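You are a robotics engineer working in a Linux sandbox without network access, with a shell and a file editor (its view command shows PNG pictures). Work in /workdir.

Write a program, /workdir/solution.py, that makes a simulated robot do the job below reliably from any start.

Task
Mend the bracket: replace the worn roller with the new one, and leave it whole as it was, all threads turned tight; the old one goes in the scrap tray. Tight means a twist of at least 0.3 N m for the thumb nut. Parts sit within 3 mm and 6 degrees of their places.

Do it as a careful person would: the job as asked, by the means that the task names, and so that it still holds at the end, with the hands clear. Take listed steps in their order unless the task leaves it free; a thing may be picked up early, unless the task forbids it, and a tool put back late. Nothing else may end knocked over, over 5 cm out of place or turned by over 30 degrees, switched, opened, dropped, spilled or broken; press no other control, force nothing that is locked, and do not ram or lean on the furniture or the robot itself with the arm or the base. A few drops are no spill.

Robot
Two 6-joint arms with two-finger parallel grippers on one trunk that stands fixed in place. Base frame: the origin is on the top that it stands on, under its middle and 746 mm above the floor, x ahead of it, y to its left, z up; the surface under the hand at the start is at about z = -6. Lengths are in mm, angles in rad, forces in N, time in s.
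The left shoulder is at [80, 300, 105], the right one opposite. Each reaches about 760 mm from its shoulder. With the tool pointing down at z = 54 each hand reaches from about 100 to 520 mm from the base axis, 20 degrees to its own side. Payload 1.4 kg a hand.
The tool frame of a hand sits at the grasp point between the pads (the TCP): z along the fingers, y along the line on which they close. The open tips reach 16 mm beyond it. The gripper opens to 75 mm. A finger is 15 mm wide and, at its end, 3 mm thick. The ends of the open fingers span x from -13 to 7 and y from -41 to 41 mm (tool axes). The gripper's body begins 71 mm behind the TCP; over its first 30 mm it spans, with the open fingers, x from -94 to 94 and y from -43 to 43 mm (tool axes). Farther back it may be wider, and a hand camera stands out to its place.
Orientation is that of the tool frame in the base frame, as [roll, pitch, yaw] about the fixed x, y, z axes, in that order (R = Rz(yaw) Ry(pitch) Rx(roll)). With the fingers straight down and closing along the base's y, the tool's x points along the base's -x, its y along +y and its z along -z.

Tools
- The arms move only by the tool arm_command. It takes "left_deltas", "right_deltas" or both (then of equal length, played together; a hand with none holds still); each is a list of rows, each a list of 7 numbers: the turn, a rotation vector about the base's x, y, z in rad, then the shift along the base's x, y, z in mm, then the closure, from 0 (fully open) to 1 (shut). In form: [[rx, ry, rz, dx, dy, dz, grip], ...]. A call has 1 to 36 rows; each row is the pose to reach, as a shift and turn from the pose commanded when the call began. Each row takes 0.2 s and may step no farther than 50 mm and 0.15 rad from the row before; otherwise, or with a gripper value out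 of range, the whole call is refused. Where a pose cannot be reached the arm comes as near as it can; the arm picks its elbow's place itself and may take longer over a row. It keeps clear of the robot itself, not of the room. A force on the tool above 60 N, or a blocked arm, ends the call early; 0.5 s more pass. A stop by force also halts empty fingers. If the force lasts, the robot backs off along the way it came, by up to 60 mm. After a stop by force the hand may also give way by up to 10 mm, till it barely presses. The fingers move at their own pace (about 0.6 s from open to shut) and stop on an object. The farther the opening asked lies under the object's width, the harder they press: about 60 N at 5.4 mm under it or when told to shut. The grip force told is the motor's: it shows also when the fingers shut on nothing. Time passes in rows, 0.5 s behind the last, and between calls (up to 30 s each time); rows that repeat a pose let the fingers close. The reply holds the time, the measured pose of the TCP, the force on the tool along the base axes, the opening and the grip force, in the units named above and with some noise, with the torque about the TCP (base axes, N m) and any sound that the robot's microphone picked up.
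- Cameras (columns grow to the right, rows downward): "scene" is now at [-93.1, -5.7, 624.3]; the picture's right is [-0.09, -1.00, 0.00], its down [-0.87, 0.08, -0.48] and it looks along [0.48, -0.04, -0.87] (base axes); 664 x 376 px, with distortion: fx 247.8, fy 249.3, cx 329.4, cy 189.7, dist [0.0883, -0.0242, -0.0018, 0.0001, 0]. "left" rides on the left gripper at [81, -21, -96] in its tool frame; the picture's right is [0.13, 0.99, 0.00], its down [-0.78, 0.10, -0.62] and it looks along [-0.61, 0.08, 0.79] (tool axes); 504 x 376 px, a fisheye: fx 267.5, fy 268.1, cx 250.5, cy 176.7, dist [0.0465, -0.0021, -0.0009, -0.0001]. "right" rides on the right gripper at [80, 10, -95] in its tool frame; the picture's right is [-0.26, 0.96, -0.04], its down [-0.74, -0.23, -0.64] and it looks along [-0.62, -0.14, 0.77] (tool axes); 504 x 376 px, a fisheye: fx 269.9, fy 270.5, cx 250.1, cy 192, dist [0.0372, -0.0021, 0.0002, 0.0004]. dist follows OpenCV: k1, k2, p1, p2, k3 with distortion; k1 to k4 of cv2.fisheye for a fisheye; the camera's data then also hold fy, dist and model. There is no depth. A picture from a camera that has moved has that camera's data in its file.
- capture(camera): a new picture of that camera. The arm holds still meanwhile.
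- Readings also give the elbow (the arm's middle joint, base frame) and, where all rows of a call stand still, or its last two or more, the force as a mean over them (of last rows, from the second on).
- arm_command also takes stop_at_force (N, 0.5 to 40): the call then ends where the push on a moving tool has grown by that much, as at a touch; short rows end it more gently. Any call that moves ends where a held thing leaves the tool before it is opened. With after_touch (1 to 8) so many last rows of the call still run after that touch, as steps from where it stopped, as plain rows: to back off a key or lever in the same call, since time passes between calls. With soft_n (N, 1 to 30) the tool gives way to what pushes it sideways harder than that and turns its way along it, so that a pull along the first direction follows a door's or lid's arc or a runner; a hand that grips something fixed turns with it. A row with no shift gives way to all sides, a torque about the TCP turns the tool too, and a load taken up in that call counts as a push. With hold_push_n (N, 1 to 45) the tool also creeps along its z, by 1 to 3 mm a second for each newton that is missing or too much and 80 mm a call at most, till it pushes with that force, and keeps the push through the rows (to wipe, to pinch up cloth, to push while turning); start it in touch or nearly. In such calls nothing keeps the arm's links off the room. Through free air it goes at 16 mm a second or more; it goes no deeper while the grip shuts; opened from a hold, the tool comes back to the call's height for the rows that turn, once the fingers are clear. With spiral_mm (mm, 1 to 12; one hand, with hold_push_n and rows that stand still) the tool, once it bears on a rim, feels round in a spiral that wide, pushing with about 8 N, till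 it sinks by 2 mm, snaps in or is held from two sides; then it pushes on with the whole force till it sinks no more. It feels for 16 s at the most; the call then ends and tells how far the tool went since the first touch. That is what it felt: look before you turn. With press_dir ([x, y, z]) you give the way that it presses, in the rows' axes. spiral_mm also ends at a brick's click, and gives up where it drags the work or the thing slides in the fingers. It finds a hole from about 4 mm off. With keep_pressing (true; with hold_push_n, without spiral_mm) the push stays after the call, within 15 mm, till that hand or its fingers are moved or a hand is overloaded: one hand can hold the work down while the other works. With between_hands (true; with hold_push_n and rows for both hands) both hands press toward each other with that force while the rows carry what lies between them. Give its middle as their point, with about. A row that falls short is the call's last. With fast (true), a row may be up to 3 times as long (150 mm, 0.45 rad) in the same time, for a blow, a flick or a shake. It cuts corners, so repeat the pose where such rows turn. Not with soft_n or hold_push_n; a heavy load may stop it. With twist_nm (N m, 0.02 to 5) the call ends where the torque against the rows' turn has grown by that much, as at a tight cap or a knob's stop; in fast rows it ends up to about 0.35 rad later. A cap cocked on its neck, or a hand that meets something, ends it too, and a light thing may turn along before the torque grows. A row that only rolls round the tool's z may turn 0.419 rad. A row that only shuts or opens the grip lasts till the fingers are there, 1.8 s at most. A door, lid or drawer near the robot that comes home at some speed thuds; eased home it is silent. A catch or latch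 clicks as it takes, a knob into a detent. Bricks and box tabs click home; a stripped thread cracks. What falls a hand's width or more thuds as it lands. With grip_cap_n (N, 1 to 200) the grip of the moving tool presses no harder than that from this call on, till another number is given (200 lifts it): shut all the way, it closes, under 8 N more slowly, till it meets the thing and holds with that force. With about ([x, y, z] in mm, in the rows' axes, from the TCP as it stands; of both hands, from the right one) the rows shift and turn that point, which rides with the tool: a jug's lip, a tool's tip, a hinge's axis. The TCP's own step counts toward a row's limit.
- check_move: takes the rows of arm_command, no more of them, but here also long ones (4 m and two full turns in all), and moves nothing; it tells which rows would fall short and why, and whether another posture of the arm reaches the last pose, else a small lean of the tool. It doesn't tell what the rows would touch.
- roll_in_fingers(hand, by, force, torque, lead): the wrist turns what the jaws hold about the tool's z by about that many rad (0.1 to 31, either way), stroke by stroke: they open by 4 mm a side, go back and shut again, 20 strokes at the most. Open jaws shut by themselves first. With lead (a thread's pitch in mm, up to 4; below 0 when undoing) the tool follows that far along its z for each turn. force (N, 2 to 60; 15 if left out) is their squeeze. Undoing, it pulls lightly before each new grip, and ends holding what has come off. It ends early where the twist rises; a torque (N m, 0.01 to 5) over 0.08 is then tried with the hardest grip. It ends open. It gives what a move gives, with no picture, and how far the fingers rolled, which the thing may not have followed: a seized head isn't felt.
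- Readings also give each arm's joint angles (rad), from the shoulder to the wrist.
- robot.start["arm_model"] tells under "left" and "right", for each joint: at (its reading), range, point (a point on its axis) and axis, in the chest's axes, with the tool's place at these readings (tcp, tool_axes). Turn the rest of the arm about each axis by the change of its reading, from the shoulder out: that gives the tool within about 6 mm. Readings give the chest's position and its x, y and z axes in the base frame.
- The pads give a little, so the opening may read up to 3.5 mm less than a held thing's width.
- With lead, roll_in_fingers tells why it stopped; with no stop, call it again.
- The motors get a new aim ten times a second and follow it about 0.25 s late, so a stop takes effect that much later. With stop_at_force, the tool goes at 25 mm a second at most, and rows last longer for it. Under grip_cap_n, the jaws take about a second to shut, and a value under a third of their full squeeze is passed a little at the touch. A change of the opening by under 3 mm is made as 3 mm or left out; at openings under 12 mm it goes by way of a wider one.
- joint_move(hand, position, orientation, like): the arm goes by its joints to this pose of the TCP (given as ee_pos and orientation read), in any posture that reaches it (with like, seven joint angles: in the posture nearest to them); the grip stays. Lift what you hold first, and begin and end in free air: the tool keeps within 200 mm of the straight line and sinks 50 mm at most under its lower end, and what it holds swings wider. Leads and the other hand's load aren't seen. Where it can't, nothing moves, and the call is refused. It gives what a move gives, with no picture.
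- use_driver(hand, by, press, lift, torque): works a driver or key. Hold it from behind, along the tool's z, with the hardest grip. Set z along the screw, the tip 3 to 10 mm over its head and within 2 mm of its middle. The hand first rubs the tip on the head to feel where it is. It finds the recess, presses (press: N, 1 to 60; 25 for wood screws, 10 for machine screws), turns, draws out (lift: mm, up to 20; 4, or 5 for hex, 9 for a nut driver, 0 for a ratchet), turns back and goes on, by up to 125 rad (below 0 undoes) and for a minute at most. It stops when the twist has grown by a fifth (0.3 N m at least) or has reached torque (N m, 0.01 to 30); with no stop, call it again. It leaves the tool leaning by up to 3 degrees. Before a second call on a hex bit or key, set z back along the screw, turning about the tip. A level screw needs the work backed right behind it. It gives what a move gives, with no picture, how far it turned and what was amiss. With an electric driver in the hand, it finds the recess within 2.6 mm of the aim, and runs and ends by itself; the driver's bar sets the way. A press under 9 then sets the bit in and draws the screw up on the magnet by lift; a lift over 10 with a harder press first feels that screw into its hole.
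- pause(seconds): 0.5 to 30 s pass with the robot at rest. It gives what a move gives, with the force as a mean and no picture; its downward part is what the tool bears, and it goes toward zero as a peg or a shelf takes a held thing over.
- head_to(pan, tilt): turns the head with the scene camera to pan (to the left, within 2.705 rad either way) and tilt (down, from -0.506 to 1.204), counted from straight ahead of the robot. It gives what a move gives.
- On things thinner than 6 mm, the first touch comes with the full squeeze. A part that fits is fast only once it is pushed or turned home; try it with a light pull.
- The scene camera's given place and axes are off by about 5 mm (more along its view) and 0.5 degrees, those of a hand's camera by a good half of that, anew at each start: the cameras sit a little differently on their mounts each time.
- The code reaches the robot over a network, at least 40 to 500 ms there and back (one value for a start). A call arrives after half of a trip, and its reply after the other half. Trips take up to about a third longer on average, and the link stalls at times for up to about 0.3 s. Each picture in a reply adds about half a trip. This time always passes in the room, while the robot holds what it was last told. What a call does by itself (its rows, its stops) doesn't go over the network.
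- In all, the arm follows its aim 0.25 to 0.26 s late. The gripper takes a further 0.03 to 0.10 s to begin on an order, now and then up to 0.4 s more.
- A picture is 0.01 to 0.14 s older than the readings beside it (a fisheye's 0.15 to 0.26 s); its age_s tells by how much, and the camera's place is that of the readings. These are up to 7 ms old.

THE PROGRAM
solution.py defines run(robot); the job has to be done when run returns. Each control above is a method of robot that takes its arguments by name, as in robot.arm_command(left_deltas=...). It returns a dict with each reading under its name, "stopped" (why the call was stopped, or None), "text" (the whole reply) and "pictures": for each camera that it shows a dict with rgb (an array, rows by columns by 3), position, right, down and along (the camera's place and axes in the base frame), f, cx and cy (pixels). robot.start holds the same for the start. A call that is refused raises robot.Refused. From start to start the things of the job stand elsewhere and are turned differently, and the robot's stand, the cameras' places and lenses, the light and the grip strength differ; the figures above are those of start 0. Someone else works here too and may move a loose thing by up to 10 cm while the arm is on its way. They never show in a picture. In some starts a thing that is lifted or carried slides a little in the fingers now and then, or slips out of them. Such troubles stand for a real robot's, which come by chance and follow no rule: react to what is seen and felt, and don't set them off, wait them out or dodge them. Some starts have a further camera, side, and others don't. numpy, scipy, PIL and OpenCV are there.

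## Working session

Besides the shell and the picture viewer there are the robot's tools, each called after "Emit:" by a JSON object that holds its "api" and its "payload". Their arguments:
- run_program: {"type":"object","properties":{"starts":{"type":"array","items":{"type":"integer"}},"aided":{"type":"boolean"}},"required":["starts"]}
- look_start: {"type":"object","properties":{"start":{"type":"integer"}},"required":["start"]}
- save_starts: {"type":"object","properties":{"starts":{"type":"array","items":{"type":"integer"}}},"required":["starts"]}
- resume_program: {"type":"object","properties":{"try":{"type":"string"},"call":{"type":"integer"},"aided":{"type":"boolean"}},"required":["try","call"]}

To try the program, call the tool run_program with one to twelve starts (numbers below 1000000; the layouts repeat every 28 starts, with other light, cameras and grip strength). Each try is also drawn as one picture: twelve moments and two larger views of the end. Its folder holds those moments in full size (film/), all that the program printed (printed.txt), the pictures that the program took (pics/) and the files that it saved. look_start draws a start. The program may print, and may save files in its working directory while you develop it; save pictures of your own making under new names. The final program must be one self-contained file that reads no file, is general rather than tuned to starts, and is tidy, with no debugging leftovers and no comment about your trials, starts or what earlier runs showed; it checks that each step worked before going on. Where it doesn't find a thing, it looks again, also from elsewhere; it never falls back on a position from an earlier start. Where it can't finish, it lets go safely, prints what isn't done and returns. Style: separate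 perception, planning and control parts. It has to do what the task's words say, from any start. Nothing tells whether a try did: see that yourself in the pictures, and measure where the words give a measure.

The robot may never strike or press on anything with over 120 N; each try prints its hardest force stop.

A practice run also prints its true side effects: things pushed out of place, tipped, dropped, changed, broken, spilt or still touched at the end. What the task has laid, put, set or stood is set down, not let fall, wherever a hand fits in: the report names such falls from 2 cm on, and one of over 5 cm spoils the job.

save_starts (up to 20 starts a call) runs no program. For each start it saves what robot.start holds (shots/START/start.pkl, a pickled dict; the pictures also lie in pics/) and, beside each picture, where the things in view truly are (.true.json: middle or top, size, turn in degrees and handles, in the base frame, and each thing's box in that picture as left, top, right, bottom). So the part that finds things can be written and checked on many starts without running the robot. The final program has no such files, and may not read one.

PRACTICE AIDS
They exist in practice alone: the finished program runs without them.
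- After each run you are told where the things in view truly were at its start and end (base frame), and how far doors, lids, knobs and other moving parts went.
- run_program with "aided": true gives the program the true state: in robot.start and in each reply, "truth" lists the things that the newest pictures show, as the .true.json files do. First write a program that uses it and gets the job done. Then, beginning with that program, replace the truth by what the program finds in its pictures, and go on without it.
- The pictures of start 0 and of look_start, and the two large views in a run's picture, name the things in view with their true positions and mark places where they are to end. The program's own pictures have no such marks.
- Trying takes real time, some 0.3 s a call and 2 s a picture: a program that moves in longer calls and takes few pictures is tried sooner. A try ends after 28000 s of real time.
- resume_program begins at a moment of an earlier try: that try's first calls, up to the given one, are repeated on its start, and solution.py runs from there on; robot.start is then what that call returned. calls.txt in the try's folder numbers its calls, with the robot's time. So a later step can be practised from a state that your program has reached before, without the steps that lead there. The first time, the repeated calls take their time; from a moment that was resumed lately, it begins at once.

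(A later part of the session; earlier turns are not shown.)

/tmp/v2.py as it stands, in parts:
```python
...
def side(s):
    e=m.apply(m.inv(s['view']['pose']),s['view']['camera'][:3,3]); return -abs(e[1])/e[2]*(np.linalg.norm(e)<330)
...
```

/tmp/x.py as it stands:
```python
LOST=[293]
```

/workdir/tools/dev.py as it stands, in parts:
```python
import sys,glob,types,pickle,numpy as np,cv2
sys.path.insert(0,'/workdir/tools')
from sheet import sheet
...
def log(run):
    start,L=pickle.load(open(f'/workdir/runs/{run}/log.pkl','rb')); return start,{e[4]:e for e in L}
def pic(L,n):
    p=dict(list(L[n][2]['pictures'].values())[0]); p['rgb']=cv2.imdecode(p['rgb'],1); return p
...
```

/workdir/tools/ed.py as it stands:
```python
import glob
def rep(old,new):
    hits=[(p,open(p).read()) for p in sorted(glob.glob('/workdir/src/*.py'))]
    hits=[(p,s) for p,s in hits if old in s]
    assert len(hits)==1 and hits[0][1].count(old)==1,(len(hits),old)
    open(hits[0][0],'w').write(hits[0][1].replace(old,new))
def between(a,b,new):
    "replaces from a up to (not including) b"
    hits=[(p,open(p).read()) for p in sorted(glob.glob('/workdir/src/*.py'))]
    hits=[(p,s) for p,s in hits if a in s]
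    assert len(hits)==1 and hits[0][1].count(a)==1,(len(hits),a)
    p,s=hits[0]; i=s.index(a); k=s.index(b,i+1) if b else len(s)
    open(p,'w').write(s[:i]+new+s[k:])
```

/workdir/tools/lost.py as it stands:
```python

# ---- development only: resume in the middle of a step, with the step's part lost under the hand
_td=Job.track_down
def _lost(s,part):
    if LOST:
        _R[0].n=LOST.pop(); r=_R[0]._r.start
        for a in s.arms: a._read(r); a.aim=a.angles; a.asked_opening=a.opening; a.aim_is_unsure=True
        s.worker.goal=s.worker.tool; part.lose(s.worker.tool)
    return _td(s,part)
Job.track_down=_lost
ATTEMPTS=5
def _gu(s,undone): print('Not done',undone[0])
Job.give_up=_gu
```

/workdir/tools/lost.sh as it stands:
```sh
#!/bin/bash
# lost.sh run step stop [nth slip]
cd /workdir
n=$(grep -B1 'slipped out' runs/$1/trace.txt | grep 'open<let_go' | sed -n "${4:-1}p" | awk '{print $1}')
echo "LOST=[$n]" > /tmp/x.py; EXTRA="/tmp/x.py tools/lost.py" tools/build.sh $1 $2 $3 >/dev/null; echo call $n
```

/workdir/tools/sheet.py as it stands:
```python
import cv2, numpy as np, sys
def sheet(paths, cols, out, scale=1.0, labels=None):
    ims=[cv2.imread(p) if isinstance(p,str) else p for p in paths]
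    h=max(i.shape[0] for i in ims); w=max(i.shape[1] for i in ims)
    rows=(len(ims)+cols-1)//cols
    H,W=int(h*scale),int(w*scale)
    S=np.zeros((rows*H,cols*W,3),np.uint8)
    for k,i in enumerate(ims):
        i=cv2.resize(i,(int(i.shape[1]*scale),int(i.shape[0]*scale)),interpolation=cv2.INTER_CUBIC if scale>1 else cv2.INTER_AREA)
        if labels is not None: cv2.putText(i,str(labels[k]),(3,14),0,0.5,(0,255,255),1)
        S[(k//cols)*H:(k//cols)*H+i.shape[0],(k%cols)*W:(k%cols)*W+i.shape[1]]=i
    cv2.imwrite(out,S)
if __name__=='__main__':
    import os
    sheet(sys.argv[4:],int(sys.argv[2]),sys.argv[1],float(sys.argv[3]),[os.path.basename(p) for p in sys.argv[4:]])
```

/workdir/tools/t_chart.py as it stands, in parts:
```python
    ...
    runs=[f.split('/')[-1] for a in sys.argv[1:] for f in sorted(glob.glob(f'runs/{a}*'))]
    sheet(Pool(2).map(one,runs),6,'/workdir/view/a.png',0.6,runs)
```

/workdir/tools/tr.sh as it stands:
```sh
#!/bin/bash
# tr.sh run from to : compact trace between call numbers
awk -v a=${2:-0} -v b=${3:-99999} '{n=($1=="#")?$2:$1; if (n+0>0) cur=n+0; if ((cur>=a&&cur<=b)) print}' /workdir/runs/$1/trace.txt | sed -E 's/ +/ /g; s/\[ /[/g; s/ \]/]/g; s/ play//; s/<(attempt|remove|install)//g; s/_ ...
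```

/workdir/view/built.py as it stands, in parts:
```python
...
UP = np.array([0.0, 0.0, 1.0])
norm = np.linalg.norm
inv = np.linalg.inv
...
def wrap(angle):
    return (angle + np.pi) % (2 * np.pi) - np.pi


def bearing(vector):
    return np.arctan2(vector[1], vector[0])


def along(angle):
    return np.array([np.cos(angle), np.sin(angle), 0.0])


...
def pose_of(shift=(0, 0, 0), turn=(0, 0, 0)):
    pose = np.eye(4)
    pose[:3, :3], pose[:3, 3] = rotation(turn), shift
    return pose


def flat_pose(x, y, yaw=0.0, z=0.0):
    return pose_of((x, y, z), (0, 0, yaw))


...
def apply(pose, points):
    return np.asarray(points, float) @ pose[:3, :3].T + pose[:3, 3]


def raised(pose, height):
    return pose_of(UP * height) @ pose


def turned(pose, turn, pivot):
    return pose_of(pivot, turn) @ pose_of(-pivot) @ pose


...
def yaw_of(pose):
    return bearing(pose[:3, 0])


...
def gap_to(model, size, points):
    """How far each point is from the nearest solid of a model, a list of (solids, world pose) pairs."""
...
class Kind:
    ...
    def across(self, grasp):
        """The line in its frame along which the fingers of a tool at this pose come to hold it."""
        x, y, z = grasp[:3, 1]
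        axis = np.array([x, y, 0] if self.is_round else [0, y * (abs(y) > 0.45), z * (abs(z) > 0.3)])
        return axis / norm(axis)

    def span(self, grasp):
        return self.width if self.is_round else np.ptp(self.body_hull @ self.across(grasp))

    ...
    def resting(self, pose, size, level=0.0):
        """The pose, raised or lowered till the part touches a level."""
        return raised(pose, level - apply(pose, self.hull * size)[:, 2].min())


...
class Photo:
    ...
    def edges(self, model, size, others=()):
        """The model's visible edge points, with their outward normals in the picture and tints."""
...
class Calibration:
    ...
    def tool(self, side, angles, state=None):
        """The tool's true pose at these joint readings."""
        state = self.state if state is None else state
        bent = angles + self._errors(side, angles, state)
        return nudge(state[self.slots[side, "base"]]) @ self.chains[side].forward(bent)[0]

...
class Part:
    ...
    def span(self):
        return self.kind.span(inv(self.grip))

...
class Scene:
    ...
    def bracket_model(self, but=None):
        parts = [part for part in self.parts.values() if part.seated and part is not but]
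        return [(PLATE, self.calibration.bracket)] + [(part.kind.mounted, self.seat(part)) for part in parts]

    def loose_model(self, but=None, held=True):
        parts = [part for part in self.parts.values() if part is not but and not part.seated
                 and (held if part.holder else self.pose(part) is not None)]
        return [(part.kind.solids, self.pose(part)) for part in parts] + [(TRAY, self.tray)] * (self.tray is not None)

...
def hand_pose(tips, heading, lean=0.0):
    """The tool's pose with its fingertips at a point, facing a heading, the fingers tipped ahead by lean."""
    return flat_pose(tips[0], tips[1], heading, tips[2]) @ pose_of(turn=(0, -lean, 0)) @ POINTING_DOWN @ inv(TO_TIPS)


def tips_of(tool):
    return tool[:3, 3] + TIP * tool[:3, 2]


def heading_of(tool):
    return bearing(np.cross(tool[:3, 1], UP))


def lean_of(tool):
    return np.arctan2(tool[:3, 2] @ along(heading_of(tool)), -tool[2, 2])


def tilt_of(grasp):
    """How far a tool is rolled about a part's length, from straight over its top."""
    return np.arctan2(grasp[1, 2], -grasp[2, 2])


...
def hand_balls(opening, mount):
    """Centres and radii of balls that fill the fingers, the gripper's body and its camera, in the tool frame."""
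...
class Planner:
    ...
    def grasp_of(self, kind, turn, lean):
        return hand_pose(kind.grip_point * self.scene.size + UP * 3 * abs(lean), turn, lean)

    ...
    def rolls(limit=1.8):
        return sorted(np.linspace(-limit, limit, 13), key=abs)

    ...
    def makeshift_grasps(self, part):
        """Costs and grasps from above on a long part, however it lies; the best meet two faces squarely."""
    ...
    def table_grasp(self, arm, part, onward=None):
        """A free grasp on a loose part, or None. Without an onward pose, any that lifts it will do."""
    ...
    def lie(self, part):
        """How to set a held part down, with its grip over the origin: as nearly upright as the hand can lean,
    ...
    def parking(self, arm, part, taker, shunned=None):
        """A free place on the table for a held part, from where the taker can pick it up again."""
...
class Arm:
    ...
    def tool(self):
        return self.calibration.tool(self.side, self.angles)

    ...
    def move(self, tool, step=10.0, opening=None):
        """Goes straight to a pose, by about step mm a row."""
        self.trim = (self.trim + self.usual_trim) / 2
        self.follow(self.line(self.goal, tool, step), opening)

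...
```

Emit:
{"api": "resume_program", "payload": {"try": "030_start227", "call": 293}}

```text
start 227: the program ran to its end; ended at 819 s after 112 calls; force stops 0; side effects: none; picture: runs/031_start227/film.png
truly, at the start (base frame, mm): bracket plate middle [349.0, -181.0, 47.0], turned -37.0 degrees; new roller middle [448.0, -408.0, 6.0], turned 22.0 degrees; roller middle [421.0, -236.0, 29.0], turned -37.0 degrees; nylon spacer middle [276.0, -126.0, 54.0], turned -37.0 degrees; axle brace middle [349.0, -181.0, 69.0], turned -37.0 degrees; idler arm middle [309.0, -151.0, 87.0], turned -37.0 degrees; damping bush middle [276.0, -126.0, 82.0], turned -37.0 degrees; damping bush middle [421.0, -236.0, 82.0], turned -37.0 degrees; retaining ring middle [276.0, -126.0, 45.0], turned -37.0 degrees; retaining ring middle [421.0, -236.0, 45.0], turned -37.0 degrees; thumb nut middle [276.0, -126.0, 96.0], turned -37.0 degrees; thumb nut middle [421.0, -236.0, 98.0], turned 107.0 degrees; worn roller middle [276.0, -126.0, 29.0], turned -37.0 degrees; scrap top [454.0, 196.0, -1.0], turned -77.0 degrees; scrap tray middle [454.0, 196.0, 9.0], turned -77.0 degrees; leaflet middle [663.0, -222.0, 121.0], turned -75.0 degrees
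truly, at the end (base frame, mm): bracket plate middle [349.0, -181.0, 47.0], turned -37.0 degrees; new roller middle [448.0, -408.0, 6.0], turned 22.0 degrees; roller middle [421.0, -236.0, 29.0], turned -37.0 degrees; nylon spacer middle [276.0, -126.0, 54.0], turned -37.0 degrees; axle brace middle [349.0, -181.0, 69.0], turned -37.0 degrees; idler arm middle [286.0, -378.0, 11.0], turned -110.0 degrees; damping bush middle [257.0, -314.0, -1.0], turned -66.0 degrees; damping bush middle [354.0, -374.0, -1.0], turned -90.0 degrees; retaining ring middle [276.0, -126.0, 45.0], turned -37.0 degrees; thumb nut middle [330.0, -286.0, 4.0], turned 127.0 degrees; thumb nut middle [353.0, -327.0, 4.0], turned -159.0 degrees; worn roller middle [276.0, -126.0, 29.0], turned -37.0 degrees; scrap top [454.0, 196.0, -1.0], turned -77.0 degrees; scrap tray middle [454.0, 196.0, 9.0], turned -77.0 degrees; leaflet middle [663.0, -222.0, 121.0], turned -75.0 degrees
While trying to take off the idler arm: the idler arm slipped out of the fingers
['== step 4 take off the idler arm call 277 t 0 size 0.9583 br']
real 324 cpu 170
```

```bash
cd /workdir && tools/tr.sh 031_start227 | grep -v 'fit<fits' | grep -E 'spot idler|While|shut<grip|gauge.*part|#|let_go' | sed -E 's/ F \[[^]]*\]//; s/ part .*//' | cut -c1-150 | head -50; cat > tools/pics.py <<'EOF'
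import sys; sys.path.insert(0,'/workdir/tools')
from dev import *
run=sys.argv[1]; s,L=log(run); ims=[]
ns=[n for n in L if L[n][0]=='capture' and int(sys.argv[2])<=n<=int(sys.argv[3])] if len(sys.argv)==4 else list(map(int,sys.argv[2:]))
for n in ns[:16]:
    im=pic(L,n)['rgb'][:,:,::-1]
    if L[n][1]['camera'] in('left','right'): im=im[::-1,::-1]
    im=cv2.resize(im,(336,250)); cv2.putText(im,str(n),(3,14),0,0.5,(0,255,255)); ims.append(im)
while len(ims)%4: ims.append(ims[0]*0)
cv2.imwrite('/workdir/view/a.png',np.vstack([np.hstack(ims[i:i+4]) for i in range(0,len(ims),4)]))
EOF
python tools/pics.py 031_start227 300 420
```

```text
 297 spot idler arm False 
 300 spot idler arm True [274.2 -285.1 38.2]
 306 spot idler arm True [274. -283.6 39.2]
 309 spot idler arm True [273.8 -284.2 39.4]
 312 [shut<grip<pick_up] r tips [49.4 -172.5 13.6] Tz 0.05 g 54.1 o 24.6
 320 gauge True r tips [181.9 -227.5 45.7] Tz 0.0 g 54.2 o 24.6
 326 [open<let_go<release] r tips [187.7 -226.2 29.6] Tz 0.04 g 0.5 o 37.5
 329 spot idler arm True [326.4 -521. 20.8]
 333 spot idler arm True [325.5 -519.3 21.]
 337 spot idler arm True [325.3 -520.3 20.9]
 341 [shut<grip<pick_up] r tips [170.4 -224.7 10.9] Tz 0.02 g 54.3 o 7.4
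 # 343 check_move ["right hand would fall short: row 10 (row 10: the arm would meet the robot's body; short by 9.0 mm and 0.0 rad; no clear posture re
 # 344 check_move ["right hand would fall short: row 9, 10 (row 9: the arm would meet the robot's body; short by 14.0 mm and 0.0 rad; no clear posture
 # 345 check_move ["right hand would fall short: row 10 (row 10: the arm would meet the robot's body; short by 12.0 mm and 0.0 rad; no clear posture r
 351 gauge True r tips [160.2 -242.5 23.6] Tz -0.02 g 54.3 o 7.4
 357 [open<let_go<release] r tips [168.2 -241.9 12.3] Tz 0.01 g 0.0 o 20.2
 360 spot idler arm True [283.1 -515.5 7.5]
 364 spot idler arm True [282. -512.5 9.4]
 367 spot idler arm True [282.3 -512.4 10.1]
 373 [shut<grip<pick_up] r tips [161.6 -241.3 8.1] Tz -0.01 g 53.9 o 24.6
 # 376 arm_command ['stopped in row 5 (right hand): the held thing left the tool; the commanded pose is now the measured one']
 377 [open<let_go<_command] r tips [161.3 -241.2 103.] Tz -0.01 g 0.0 o 38.0
While trying to take off the idler arm: the idler arm slipped out of the fingers
 381 spot idler arm True [311.5 -495.1 -1.]
 387 spot idler arm True [311.2 -495.5 -0.5]
 389 spot idler arm True [311.6 -495.1 -0.1]
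 393 [shut<grip<pick_up] r tips [179.4 -209.8 1.8] Tz 0.03 g 53.9 o 24.4
 399 gauge True r tips [67.2 -185.2 19.1] Tz -0.02 g 54.1 o 24.4
 403 [open<let_go<release] r tips [67.7 -185.1 1.7] Tz 0.01 g 0.0 o 37.3
 405 spot idler arm True [263.4 -429.1 0.]
```

View /workdir/view/a.png

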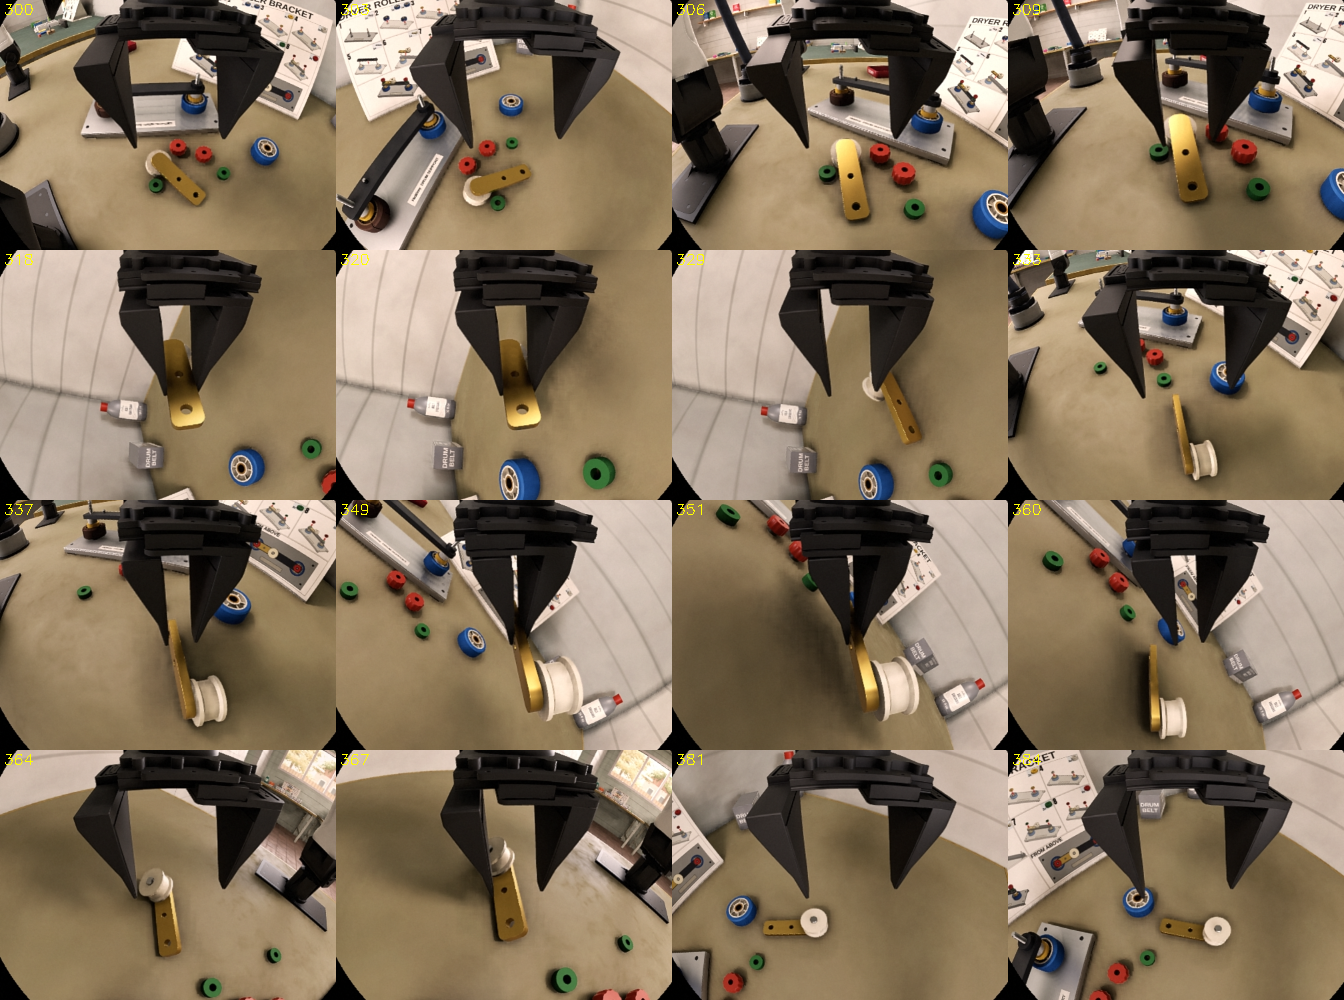

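```bash
cd /workdir && python - <<'EOF'
import sys; sys.path.insert(0,'tools')
from ed import rep,between
between('''    def makeshift_grasps(''','''    def table_grasp(''','''    def makeshift_grasps(self, part):
        """Costs and grasps on a long part, however it lies: best on two faces, else deeper and on two edges."""
        kind, pose, size, facing = part.kind, part.pose, self.scene.size, yaw_of(part.pose)
        level = apply(pose, kind.hull * size)[:, 2].min()
        for shift, roll, lean, tilt in itertools.product((0, 15, -20), (0, np.pi), (0, 0.3, -0.3), self.rolls(0.6)):
            middle = apply(pose, (kind.waist + [shift, 0, 0]) * size)
            grasp = inv(pose) @ turned(hand_pose(middle, facing + roll, lean), along(facing) * tilt, middle)
            _, y, z = across = kind.across(grasp)
            grasp = grasp @ pose_of((7.5 if y * z else 2 if y else -3) * UP)
            skew = norm(grasp[:3, 1] - across) + abs(grasp[0, 2]) + bool(y * z)
            if tips_of(pose @ grasp)[2] - (kind.span(grasp) / 2 + 7) * abs(np.sin(tilt)) > level + 0.5:
                yield 2 + abs(tilt_of(grasp)) + 2 * skew + abs(shift) / 50, grasp

''')
rep('''def drawn_in(arm''','''def backed_off(tool, way):
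    """The tool moved as steeply upward as it can go without a finger closing in on what lies between them."""
    direction = UP - tool[2, 1] * tool[:3, 1]
    return pose_of(way * direction / norm(direction)) @ tool


def drawn_in(arm''')
rep("most = 1.15 if abs(tilt) > 2 else 0.9","most = 1.15 if abs(tilt) > 2 else 1.05")
rep('''        if abs(arm.goal[2, 1]) > 0.3:  # one finger lies under the part
            arm.move(arm.goal @ pose_of(-35 * UP), 6)
        arm.move(raised(arm.goal, 45), 12)''','''        arm.move(backed_off(arm.goal, 45), 12)''')
rep("arm.move(raised(tool, top + 8 - tips_of(tool)[2]), 12,","arm.move(backed_off(tool, top + 8 - tips_of(tool)[2]), 12,")
EOF
python tools/unused.py; python tools/t_right.py 224:308:4:idler 225:341:4:idler 227:296:4:idler 228:353:4:idler 229:430:5:brace 230:282:4:idler 231:338:4:idler | grep -v '  nb' | cut -c1-150; tools/lost.sh 030_start231 4 5
```

```text
unused ['_', '__init__', 'run']
2389 lines; long: []
224:308:4:idler [-0.66 -0.02  2.83]
   grasp right tips [ 281.73 -293.53    8.03] z [ 0.12  0.37 -0.92] rel [-0.02  0.26 -0.97] span 25.7
   park [ 193.85 -216.09    0.  ] [ 0.    0.   -1.54] tips [ 192.39 -164.12    1.8 ] z [-0.    0.02 -1.  ] clear 21.1 q [ 0.91 -0.08  2.36  0.85  1.51
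225:341:4:idler [ 3.07 -0.32 -2.06]
   grasp right tips [ 166.55 -100.59   10.47] z [ 0.03 -0.35 -0.94] rel [-0.01 -0.26  0.97] span 25.7
   park [183.96  16.82  29.8 ] [-1.99  0.   -0.2 ] tips [121.01  35.13  27.46] z [ 0.16  0.9  -0.41] clear 13.5 q [ 1.69  0.05  2.98 -1.1   1.82 -1.41
   grasp right tips [121.07  33.59  17.91] z [-0. -0. -1.] rel [-0.1  1.  -0. ] span 8.0
   park [182.48  11.     5.97] [-0.52  0.   -0.3 ] tips [120.07  29.21  10.69] z [ 0.16  0.85 -0.5 ] clear 1.7 q [ 1.2   0.03  2.99 -1.    1.38  1.56]
227:296:4:idler [ 3.1  -0.31  1.7 ]
   grasp right tips [ 282.19 -346.91   11.73] z [-0.04  0.29 -0.96] rel [-0.01 -0.05  1.  ] span 25.7
   park [ 334.39 -527.69   30.61] [-1.99  0.   -1.78] tips [ 353.22 -463.07   28.23] z [ 0.9  -0.18 -0.41] clear 14.1 q [-0.97  0.09  2.87 -0.87  0.88
   grasp right tips [ 351.69 -463.11   18.32] z [ 0.  0. -1.] rel [-0.1  1.  -0. ] span 8.0
   park [ 298.37 -547.99    6.13] [-0.52  0.   -1.96] tips [ 323.26 -486.02   10.94] z [ 0.84 -0.24 -0.5 ] clear 2.0 q [-1.1   0.07  2.85 -0.69  0.89 
228:353:4:idler [ 3.08 -0.29  2.78]
   grasp right tips [ 185.81 -436.2    10.16] z [-0.24  0.19 -0.95] rel [0.01 0.03 1.  ] span 25.7
   park [168.16  25.83  30.32] [-1.99  0.   -0.44] tips [110.27  58.78  27.95] z [ 0.4   0.82 -0.41] clear 13.7 q [ 1.87  0.13  2.76 -0.82  2.21 -1.14
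   grasp right tips [109.91  57.3   18.17] z [ 0.  0. -1.] rel [-0.1  1.  -0. ] span 8.0
   park [ 251.81 -589.7     6.07] [-0.52  0.   -2.15] tips [ 287.25 -533.87   10.85] z [ 0.78 -0.39 -0.5 ] clear 1.9 q [-1.32  0.06  2.81 -0.63  0.84 
229:430:5:brace [ 0.    0.   -2.34]
   grasp right tips [ 342.78 -364.96    1.73] z [ 0.  0. -1.] rel [ 0.  0. -1.] span 29.4
   park [ 240. -150.    0.] [0.   0.   1.69] tips [ 238.21 -135.57    2.85] z [ 0.  0. -1.] clear 32.6 q [ 0.85  0.12  2.16  0.9   1.54 -0.87] 0.3
230:282:4:idler [-1.57  0.1  -1.99]
   grasp right tips [ 272.71 -219.18   25.45] z [ 0.  0. -1.] rel [0.1 1.  0. ] span 8.0
   park [ 125.83 -607.22    6.16] [-0.52  0.   -2.94] tips [ 192.15 -593.28   10.99] z [ 0.07 -0.87 -0.5 ] clear 2.1 q [-0.71  0.05  2.88 -0.75  2.24 
231:338:4:idler [-0.85 -0.    3.05]
   grasp right tips [ 336.75 -367.2    13.93] z [-0.32 -0.26 -0.91] rel [ 0.29  0.87 -0.39] span 8.0
   there is no free place for the idler arm
call 335
```

```bash
cd /workdir && python - <<'EOF'
import sys; sys.path.insert(0,'tools')
from ed import rep,between
between('''    def clearance(self''','''    def grasp_of(''','''    def headroom(self, arm, tool, opening):
        """How far the hand, all but its fingertips, stays over the table."""
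        centres, radii = hand_balls(opening, self.scene.calibration.mounts[arm.side])
        return (apply(tool, centres)[:, 2] - radii)[radii > 10].min()

    def clearance(self, arm, tool, opening, but=None):
        """How far the hand stays from the table and the things on it."""
        centres, radii = hand_balls(opening, self.scene.calibration.mounts[arm.side])
        model = self.scene.bracket_model(but) + self.scene.loose_model(but, held=False)
        gaps = gap_to(model, self.scene.size, apply(tool, centres)) - radii
        return min(gaps.min(), self.headroom(arm, tool, opening))

''')
between('''    def lie(self, part):''','''    def parking(''','''    def lie(self, part):
        """How to set a held part down, with its grip over the origin: as nearly upright as the hand can lean,
        or else on its side. Also the wrist's rolls, the best first."""
        grasp, centred = inv(part.grip), flat_pose(-part.kind.grip_point[0] * self.scene.size, 0)
        lean = lean_of(grasp)
        if not part.kind.is_round and abs(tilt_of(grasp)) > 0.4:
            return self.rolled_over(part, centred)
        if abs(lean) < 0.83:
            return centred, self.rolls(1.5)[:5 if part.kind.is_round else None]
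        left_over, most = (np.pi / 2, 0.6 + part.kind.width / 200) if abs(lean) > 1.1 else (0.0, 0.65)
        hand_lean = np.clip(lean - np.sign(lean) * left_over, -most, most)
        return pose_of(turn=grasp[:3, 1] * (lean - hand_lean)) @ centred, self.rolls(1.5)[::-1]

    def rolled_over(self, part, centred):
        """The same for a long part, which is rolled about its length with the fingers pointing outward."""
        grasp = inv(part.grip)
        for most in np.linspace(1.15, 0.7, 10):
            roll = np.clip(tilt_of(grasp), -most, most) - tilt_of(grasp)
            pose = part.kind.resting(pose_of(turn=(roll, 0, 0)) @ centred, self.scene.size)
            if self.headroom(part.holder, pose @ grasp, part.span + 14) > 9:
                break
        return pose, wrap(heading_of(pose @ grasp) - bearing((pose @ grasp)[:3, 2])) * np.array([1, 0.8])

''')
EOF
python tools/unused.py; python tools/t_right.py 225:341:4:idler 230:282:4:idler 231:338:4:idler | grep -v '  nb' | cut -c1-150; tools/lost.sh 030_start231 4 5
```

```text
unused ['_', '__init__', 'run']
2401 lines; long: []
225:341:4:idler [ 3.07 -0.32 -2.06]
   grasp right tips [ 166.55 -100.59   10.47] z [ 0.03 -0.35 -0.94] rel [-0.01 -0.26  0.97] span 25.7
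   park [183.96  16.82  29.8 ] [-1.99  0.   -0.2 ] tips [121.01  35.13  27.46] z [ 0.16  0.9  -0.41] clear 13.5 q [ 1.69  0.05  2.98 -1.1   1.82 -1.41
   grasp right tips [121.07  33.59  17.91] z [-0. -0. -1.] rel [-0.1  1.  -0. ] span 8.0
   park [182.48  11.     5.97] [-0.52  0.   -0.3 ] tips [120.07  29.21  10.69] z [ 0.16  0.85 -0.5 ] clear 1.7 q [ 1.2   0.03  2.99 -1.    1.38  1.56]
230:282:4:idler [-1.57  0.1  -1.99]
   grasp right tips [ 272.71 -219.18   25.45] z [ 0.  0. -1.] rel [0.1 1.  0. ] span 8.0
   park [ 125.83 -607.22    6.16] [-0.52  0.   -2.94] tips [ 192.15 -593.28   10.99] z [ 0.07 -0.87 -0.5 ] clear 2.1 q [-0.71  0.05  2.88 -0.75  2.24 
231:338:4:idler [-0.85 -0.    3.05]
   grasp right tips [ 336.75 -367.2    13.93] z [-0.32 -0.26 -0.91] rel [ 0.29  0.87 -0.39] span 8.0
   park [293.68 -42.96   7.15] [-0.62  0.   -0.19] tips [208.35 -26.23  11.93] z [ 0.44  0.71 -0.56] clear 2.1 q [ 1.4  -0.12  2.98 -0.66  1.91 -1.54]
call 335
```

```bash
cd /workdir && ls && wc -l src/*.py && cat tools/build.sh tools/lost.sh && ls tries 2>/dev/null | tail -20
```

```text
__pycache__
pics
runs
shots
solution.py
src
start0
tools
view
   109 src/a_geometry.py
   103 src/b_shapes.py
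    90 src/c_parts.py
   279 src/d_photo.py
   155 src/e_calib.py
    96 src/f_overhead.py
   379 src/g_scene.py
   336 src/h_plan.py
   249 src/m_arm.py
   604 src/n_job.py
  2400 total
#!/bin/bash
# build.sh [run step [stop]] [extra files via EXTRA]
cd /workdir
{ cat src/*.py; echo; if [ -n "$1" -a "$1" != "-" ]; then echo "RESUME=('$1',$2)"; else echo RESUME=None; fi; echo "STOP=${3:-None}"; cat $EXTRA tools/rec.py; } > solution.py
python -m py_compile solution.py && { [ -n "$1" -a "$1" != "-" ] && grep "== step $2 " runs/$1/trace.txt; true; }
#!/bin/bash
# lost.sh run step stop [nth slip]
cd /workdir
n=$(grep -B1 'slipped out' runs/$1/trace.txt | grep 'open<let_go' | sed -n "${4:-1}p" | awk '{print $1}')
echo "LOST=[$n]" > /tmp/x.py; EXTRA="/tmp/x.py tools/lost.py" tools/build.sh $1 $2 $3 >/dev/null; echo call $n
```

```bash
cd /workdir && cat src/n_job.py | head -420
```

```text
# ======================================================================================
# Control: handling the parts
# ======================================================================================

HOLDING_FORCE, FIRM_SQUEEZE = 16.0, 58.0  # N
NUT_TORQUE = 0.48  # N m, with a margin for the error of the reading


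class Handler:
    """Finds, picks up, lays down, takes off and fits single parts."""

    def __init__(self, robot):
        calibration = Calibration(robot.start)
        self.arms = [Arm(robot, side, calibration) for side in ("right", "left")]
        self.worker, self.helper = self.arms
        self.worker.other, self.helper.other = self.helper, self.worker
        self.scene = Scene(robot, calibration, self.arms)
        self.planner = Planner(self.scene)
        self.holding = False

    def go_to_rest(self, arm):
        """Takes a hand back to its rest, over the top of the other if that is in the way."""
        for _ in range(3):
            if arm.is_crowded and not arm.may_go(arm.rest):
                arm.move(raised(arm.overhead(arm.goal), 25), 15)
        if norm(arm.goal - arm.rest) > 1:
            arm.travel(arm.rest, None if arm.load else FULL_OPENING)

    def make_way(self, arm):
        """Takes the other arm back to its rest, unless it holds the plate."""
        if not self.holding:
            if arm.is_crowded:
                self.go_to_rest(self.worker)
            self.go_to_rest(arm.other)

    def look_from(self, arm, tool):
        self.make_way(arm)
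        arm.travel(tool, None if arm.load else FULL_OPENING)
        return self.scene.chart_table(self.scene.photo(arm))

    def look_around(self):
        """Photos from the fixed cameras, then from each hand in turn, near and far."""
        yield from map(self.scene.chart_table, self.scene.fixed_photos())
        for radius, arm in itertools.product((DRAWN_IN, 315), (self.worker, self.helper)):
            for tool in self.planner.table_views(arm, radius):
                yield self.look_from(arm, tool)
            yield from map(self.scene.chart_table, self.scene.fixed_photos())

    def look_at(self, point):
        """Photos of a place from close by."""
        arm = min(self.arms, key=lambda arm: norm(point - arm.foot) - 150 * (arm is self.worker))
        self.make_way(arm)
        for tool in self.planner.views_of(arm, point):
            yield self.look_from(arm, tool)

    def look_at_bracket(self, arm):
        photo = self.scene.look_at_bracket(arm)
        if not photo:
            any(map(self.scene.follow_bracket, self.scene.fixed_photos()))
            raise Trouble("the bracket isn't where it was")
        return photo

    def hover(self, arm, aim, opening=None):
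        """Goes to a pose that aim() gives by the bracket's place, till a look confirms that place."""
        for _ in range(4):
            arm.travel(aim(), opening)
            photo = self.look_at_bracket(arm)
            if norm(tips_of(aim()) - tips_of(arm.tool)) < 10:
                break
        return photo

    def look_at_post(self, part):
        """Notes how high a part stands on its post, if it is there."""
        arm, scene = self.worker, self.scene
        self.make_way(arm)
        grasp, part.rise = self.planner.post_grasp(arm, part), part.rise or UNSEATED
        photo = self.hover(arm, lambda: arm.overhead(scene.seat(part) @ grasp), FULL_OPENING)
        rise = scene.height_over_seat(part, photo)
        part.rise = None if rise is None else rise * (rise > 2.7)

    def search(self, part):
        """Finds a loose part: near where it was lost, or wherever a patch of its colour shows from afar."""
        scene, visited = self.scene, []

        def is_at(point):
            if point is None or len(visited) > 6 or any(norm((point - other)[:2]) < 60 for other in visited):
                return False
            visited.append(point)
            return any(scene.spot(part, photo) for photo in self.look_at(point))

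        def shows(photo):
            leads = (photo.on_level(pixel, level) for pixel, level, _ in scene.hints(part, photo))
            return scene.spot(part, photo) or any(map(is_at, list(leads)[:2]))
        if not (is_at(part.last_at) or any(map(shows, self.look_around()))):
            part.misses.clear()
            part.lose(scene.seat(part))
            raise Trouble(f"the {part.name} can't be found")
        self.review(scene.neighbours(part, np.ptp(part.kind.hull[:, 0]) / 2 + 40), apply(part.pose, part.kind.waist))

    def review(self, parts, point):
        """Looks how some parts round a place lie, after another has fallen among them."""
        for photo in itertools.islice(self.look_at(point), 1 if parts else 0):
            for part in parts:
                if self.scene.is_gone(part, photo):
                    part.lose(part.pose)

    def grip(self, arm, part, squeeze=None):
        """Settles the open fingers round a part, shuts them and notes how it sits in them."""
        kind, size, pose = part.kind, self.scene.size, self.scene.pose(part)
        for more in (0.0, 0.5, 1.0):
            arm.settle(1.5 if kind is NUT else 1.0)
            span = kind.span(inv(pose) @ arm.tool) * size
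            arm.shut(squeeze or kind.squeeze, span - kind.give - more)
            grasp = inv(pose) @ arm.tool
            height = tips_of(grasp)[2]
            too_low = part.rise is not None and height < 0.5
            too_high = is_upright(pose) and height > kind.body_top * size - 2.2
            if not (too_low or too_high) and -5.5 < arm.opening - span < 2.5 and arm.squeeze > 1:
                return part.take(arm, kind.pinched(grasp, size))
            arm.open(kind.width + 14)
        part.miss(pose)
        raise Trouble(f"the fingers missed the {part.name}")

    def release(self, part, pose=None, rise=None):
        part.pose, part.rise, part.last_at = pose, rise, self.scene.pose(part)[:3, 3]
        part.holder.let_go()

    def pick_up(self, arm, part, onward=None):
        """Picks up a loose part, following it if it has been moved. False if no grasp serves."""
        scene, kind = self.scene, part.kind
        for _ in range(6):
            if part.pose is None:
                self.search(part)
            self.make_way(arm)
            planned, grasp = part.pose, self.planner.table_grasp(arm, part, onward)
            if grasp is None:
                return False
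            arm.travel(raised(planned @ grasp, 70), FULL_OPENING)
            if scene.is_gone(part, scene.photo(arm)):
                part.miss(planned)
            elif is_near(part.pose, planned, 8):
                planned, tool = part.pose, part.pose @ grasp
                top = apply(planned, kind.body_hull * scene.size)[:, 2].max()
                arm.move(backed_off(tool, top + 8 - tips_of(tool)[2]), 12, kind.span(grasp) + 14)
                arm.settle(2.0)
                if scene.is_gone(part, scene.photo(arm)):
                    part.miss(planned)
                elif is_near(part.pose, planned, 6):
                    arm.move(part.pose @ inv(planned) @ arm.goal)
                    arm.move(part.pose @ grasp, 5)
                    self.grip(arm, part)
                    part.is_askew = onward is None
                    arm.move(raised(arm.goal, 20), 7)
                    return True
        raise Trouble(f"the {part.name} isn't where it was seen")

    def set_down(self, part, pose):
        """Lowers a held part till it bears on what is under the pose, lets it go and sees that it stays."""
        arm, scene, kind = part.holder, self.scene, part.kind
        arm.move(raised(pose, 18) @ inv(part.grip), 18)
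        scene.gauge(part, scene.photo(arm))
        arm.move(raised(pose, 7) @ inv(part.grip), 6)
        arm.settle(2.0)
        for depth in (4, 7, 10):
            arm.move(raised(pose, -depth) @ inv(part.grip), 3)
            if scene.pose(part)[2, 3] > pose[2, 3] - depth + 1.5:
                break
        rest = scene.pose(part)
        level = apply(rest, kind.hull * scene.size)[:, 2].min()
        arm.move(raised(arm.goal, 2))
        self.release(part, kind.resting(levelled(rest), scene.size, level) if is_upright(rest) else rest)
        arm.move(backed_off(arm.goal, 45), 12)
        if not scene.spot(part, scene.photo(arm)):
            part.lose(rest)
            raise Trouble(f"the {part.name} didn't stay where it was put")

    def lay_aside(self, part, taker=None):
        """Sets a held part down on a free place of the table."""
        arm, scene = part.holder, self.scene
        self.make_way(arm)
        for _ in range(5):
            pose = self.planner.parking(arm, part, taker or arm, None if taker else self.helper)
            arm.travel(arm.overhead(pose @ inv(part.grip)))
            if scene.is_free(part.kind, pose, scene.photo(arm)):
                return self.set_down(part, pose)
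        raise Trouble(f"there is no free place for the {part.name}")

    def pick_up_somehow(self, part):
        hands = sorted(self.arms, key=lambda hand: norm(part.pose[:3, 3] - hand.foot))
        return any(self.pick_up(hand, part) for hand in hands)

    def fetch(self, arm, part, onward):
        """Gets a loose part into an arm's fingers; if need be, by way of other places and moving what hems it in."""
        for _ in range(8):
            if self.planner.suits(arm, part, onward):
                return
            if part.holder:
                self.lay_aside(part, arm)
            if not (self.pick_up(arm, part, onward) or self.pick_up_somehow(part)):
                lifted = next(filter(self.pick_up_somehow, self.scene.neighbours(part, part.kind.width / 2 + 35)), None)
                if not lifted:
                    part.miss(part.pose)
                    break
                self.lay_aside(lifted)
        raise Trouble(f"the {part.name} is out of reach")

    def reach_down_to(self, part, grasp):
        """Puts the worker's open fingers round a part that is on its post."""
        arm, scene = self.worker, self.scene
        self.hover(arm, lambda: scene.on_bracket(part.post, HOVER) @ grasp, part.kind.width + 14)
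        arm.move(scene.on_bracket(part.post, HOVER) @ grasp)
        arm.settle(2.5)
        arm.move(scene.pose(part) @ grasp, 8)

    def height_of(self, part):
        """The height of a held part's underside at its higher hole, in the bracket's nominal size."""
        holes = [(x * self.scene.size, 0, 0) for x in part.kind.holes]
        return apply(self.scene.pose(part), holes)[:, 2].max() / self.scene.size

    def wiggle(self, part, sideways, down=0.0):
        """Pushes a held part round in circles, and swings a long one, so that it finds its way past an edge."""
        arm, twist = part.holder, sideways * np.ptp(part.kind.holes) / 2500
        centre = arm.aim + arm.lead_for(-UP * down)
        arm.play([centre + arm.lead_for(along(angle) * sideways, UP * twist * np.sin(angle * 0.75))
                  for angle in np.arange(16) * np.pi / 4] + [centre])

    def draw_off(self, part):
        """Draws a held part straight up off its post, without lifting the bracket along."""
        arm, size = part.holder, self.scene.size
        for _ in range(16):
            height = self.height_of(part)
            if height > POST_TOP + 3:
                return
            lag = (arm.goal @ part.grip)[2, 3] - height * size
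            arm.move(raised(arm.goal, 15 - lag), 4)
            if self.height_of(part) < height + 4:
                self.wiggle(part, 1.0)
        self.get_clear(arm)
        raise Trouble(f"the {part.name} sticks on its post")

    def take_off(self, part):
        self.make_way(self.worker)
        self.reach_down_to(part, self.planner.post_grasp(self.worker, part))
        self.grip(self.worker, part)
        self.draw_off(part)

    def line_up(self, part):
        """Brings a held part just over its post."""
        arm, scene = part.holder, self.scene
        self.make_way(arm)
        over = scene.on_bracket(part.post, HOVER)
        spin = inv(over) @ self.planner.setting(arm, part.kind, inv(part.grip), over, 1.0)[0]

        def aim(height=HOVER):
            return scene.on_bracket(part.post, height) @ spin @ inv(part.grip)
        photo = self.hover(arm, lambda: aim(HOVER + 8))
        if not scene.gauge(part, photo):
            part.is_askew = True
            raise Trouble(f"the {part.name} sits askew in the fingers")
        gone = scene.missing_under(part, photo)
        if gone:
            gone.lose(scene.seat(gone))
            raise Trouble(f"the {gone.name} has left its post")
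        arm.move(aim(), 4)
        scene.gauge(part, self.look_at_bracket(arm))
        arm.move(aim(POST_TOP + 3), 2)
        arm.settle(0.9, np.ptp(part.kind.holes) / 2)

    def push_to(self, part, height, below):
        """Lowers a part on its post to a height and pushes on lightly. Tells whether it gets below the other one."""
        arm, scene = part.holder, self.scene
        goal = raised(arm.goal, height * scene.size - (arm.goal @ part.grip)[2, 3])
        if self.height_of(part) > height + 10:
            arm.move(raised(goal, 5), 5)
        arm.move(goal, 2)
        arm.play([arm.aim + arm.lead_for(-UP * force) for force in (0.7, 1.4, 2.0)])
        for sideways in (1.0, 1.5, 2.0, 2.5, 3.0):
            if self.height_of(part) < below:
                break
            self.wiggle(part, sideways, 0.2)
            if norm(apply(scene.pose(part) - scene.seat(part), part.kind.grip_point)[:2]) > 4.5:
                return False
        return self.height_of(part) < below

    def slide_down(self, part, floor):
        """Slides a held part down its post to about the floor, working it past the edges on the way."""
        edges = [edge for edge in (POST_TOP, PIN_TOP if part.kind is IDLER else SHANK_TOP)
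                 if floor < edge < self.height_of(part) + 2]
        if not (all(self.push_to(part, edge - 1.5, edge - 2.7) for edge in edges)
                and (self.push_to(part, floor - 1, floor + 2.5) or self.height_of(part) < floor + 6)):
            part.is_askew = True
            self.draw_off(part)
            raise Trouble(f"the {part.name} caught on its post")
        part.holder.move(raised(part.holder.goal, -1.5))

    def touch_plate(self, part):
        """Sets the helper's fingertips on the plate. Returns a way to work on the part that stays free."""
        helper, scene = self.helper, self.scene
        back = inv(scene.calibration.bracket)

        def now(tool, height=0.0):
            return raised(scene.calibration.bracket @ back @ tool, height)
        self.make_way(helper)
        way, self.worker.rest, tools, press = self.planner.hold(self.worker, helper, part)
        self.planner.failed_presses.append(press)
        self.make_way(helper)
        self.hover(helper, lambda: now(pose_of(-100 * press[:3, 2] * [1, 1, 0]) @ press, CARRY), FULL_OPENING)
        helper.move(now(press, CARRY), 20, PRESS_OPENING)
        helper.move(now(press, 25), 15)
        self.look_at_bracket(helper)
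        helper.move(now(press, 8), 6)
        helper.settle(2.0)
        if not self.worker.may_go(*map(now, tools)):
            raise Trouble("the hands would be in each other's way")
        helper.move(now(press, -3), 3)
        self.planner.failed_presses.pop()
        return way

    def bear_down(self):
        helper = self.helper
        helper.play([helper.aim + helper.lead_for(-UP * force) for force in np.linspace(0, HOLDING_FORCE, 9)])

    @contextlib.contextmanager
    def plate_held(self, part):
        """Has the helper press the plate down while the worker is at a part, and gives the way to work on it."""
        way, helper = self.touch_plate(part), self.helper
        self.bear_down()
        self.holding = True
        try:
            yield way
        finally:
            self.holding = False
            self.get_clear(self.worker)
            self.go_to_rest(self.worker)
            self.ease_off(helper)
            self.go_to_rest(helper)

    def get_clear(self, arm):
        """Lets go of a held part that is still on its post."""
        part = arm.load
        if part and self.height_of(part) < POST_TOP - 2 and self.scene.over_plate(tips_of(arm.tool)):
            self.release(part, rise=max(UNSEATED, self.height_of(part) - SEATS[NUT]) if part.kind is NUT else UNSEATED)

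    def ease_off(self, arm):
        """Takes a push or a pull away by degrees."""
        arm.play(np.linspace(arm.aim, arm.reach(arm.goal), 7)[1:])

    def pull_off_ring(self, ring):
        """Pulls the ring off its tight seat while the helper holds the plate down."""
        arm = self.worker
        with self.plate_held(ring) as grasp:
            self.reach_down_to(ring, grasp)
            self.grip(arm, ring)
            unloaded, height = arm.aim, self.height_of(ring)
            for force in np.arange(3, 32, 2):
                arm.play([unloaded + arm.lead_for(UP * (force - less)) for less in (1, 0)])
                if self.height_of(ring) > height + 5:
                    break
            arm.goal = raised(arm.goal, (self.height_of(ring) - height) * self.scene.size)
            self.draw_off(ring)

    def press_on_ring(self, ring):
        """Pushes the ring home with the fingertips on its top, astride the post. Tells whether it snaps on."""
        arm = self.worker
        top = self.scene.on_bracket(ring.post, SEATS[RING] + RING.height)[:3, 3]
        touch = pose_of(top - tips_of(arm.goal)) @ arm.goal
        arm.move(raised(touch, 9))
        arm.open(17.0)
        arm.settle(1.0)
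        arm.move(raised(touch, -2), 4)
        unloaded = arm.aim
        for force in np.arange(3, 53, 3):
            if "snap" in arm.sounds:
                break
            arm.play([unloaded + arm.lead_for(-UP * (force - less)) for less in (1.5, 0)])
        self.ease_off(arm)
        arm.move(raised(touch, 9))
        arm.open(RING.width + 12)
        return "snap" in arm.sounds

    def turn_nut(self, nut, angle, step=0.13, lift=0.0, **options):
        """Turns the worker's hand about a nut's post, following the thread if it holds the nut."""
        arm, axis = self.worker, self.scene.seat(nut)[:3, 3]
        climb = THREAD_PITCH * self.scene.size / (2 * np.pi) if arm.load else 0.0
        turns = np.linspace(0, angle, int(abs(angle) / step) + 2)[1:]
        tools = [raised(turned(arm.goal, UP * turn, axis), climb * turn) for turn in turns]
        return arm.follow(tools + [raised(tools[-1], lift)], **options)

    def regrip_nut(self, nut, rise, heading, lean, squeeze):
        """Lets a nut go, turns the hand back to a heading and grips it anew."""
        arm, scene = self.worker, self.scene
        self.release(nut, rise=rise)
        facing = bearing(scene.seat(nut)[:3, 3] - arm.foot)
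        self.turn_nut(nut, wrap(heading - facing) - wrap(heading_of(arm.goal) - facing), 0.28, fast=True)
        self.look_at_bracket(arm)
        arm.move(scene.pose(nut) @ self.planner.grasp_of(NUT, heading - yaw_of(scene.pose(nut)), lean))
        self.grip(arm, nut, squeeze)

    def unscrew(self, nut):
        """Undoes a nut stroke by stroke till it follows a light pull."""
        arm, scene, rise = self.worker, self.scene, nut.rise
        with self.plate_held(nut) as (lean, sweep):
            start = bearing(scene.seat(nut)[:3, 3] - arm.foot) - sweep
            self.reach_down_to(nut, self.planner.grasp_of(NUT, start - yaw_of(scene.seat(nut)), lean))
            self.grip(arm, nut, FIRM_SQUEEZE)
            for stroke in range(int(MOST_TURNS * np.pi / sweep)):
                height = self.height_of(nut)
                self.turn_nut(nut, 2 * sweep, 0.13 if stroke else 0.06, lift=7.5)
                if self.height_of(nut) > height + 3.3:
                    return self.draw_off(nut)
                arm.move(raised(arm.goal, -7.5))
                rise = min(rise + THREAD_PITCH * scene.size * sweep / np.pi, THREAD_LENGTH)
                self.regrip_nut(nut, rise, start, lean, NUT.squeeze)
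            raise Trouble("a thumb nut doesn't come off")

    def screw_on(self, nut, lean, sweep):
        """Runs a held nut down its thread, slowly near the end, and tightens it."""
        arm, scene = self.worker, self.scene
        facing = bearing(scene.seat(nut)[:3, 3] - arm.foot)
        climb = THREAD_PITCH * scene.size / (2 * np.pi)
```

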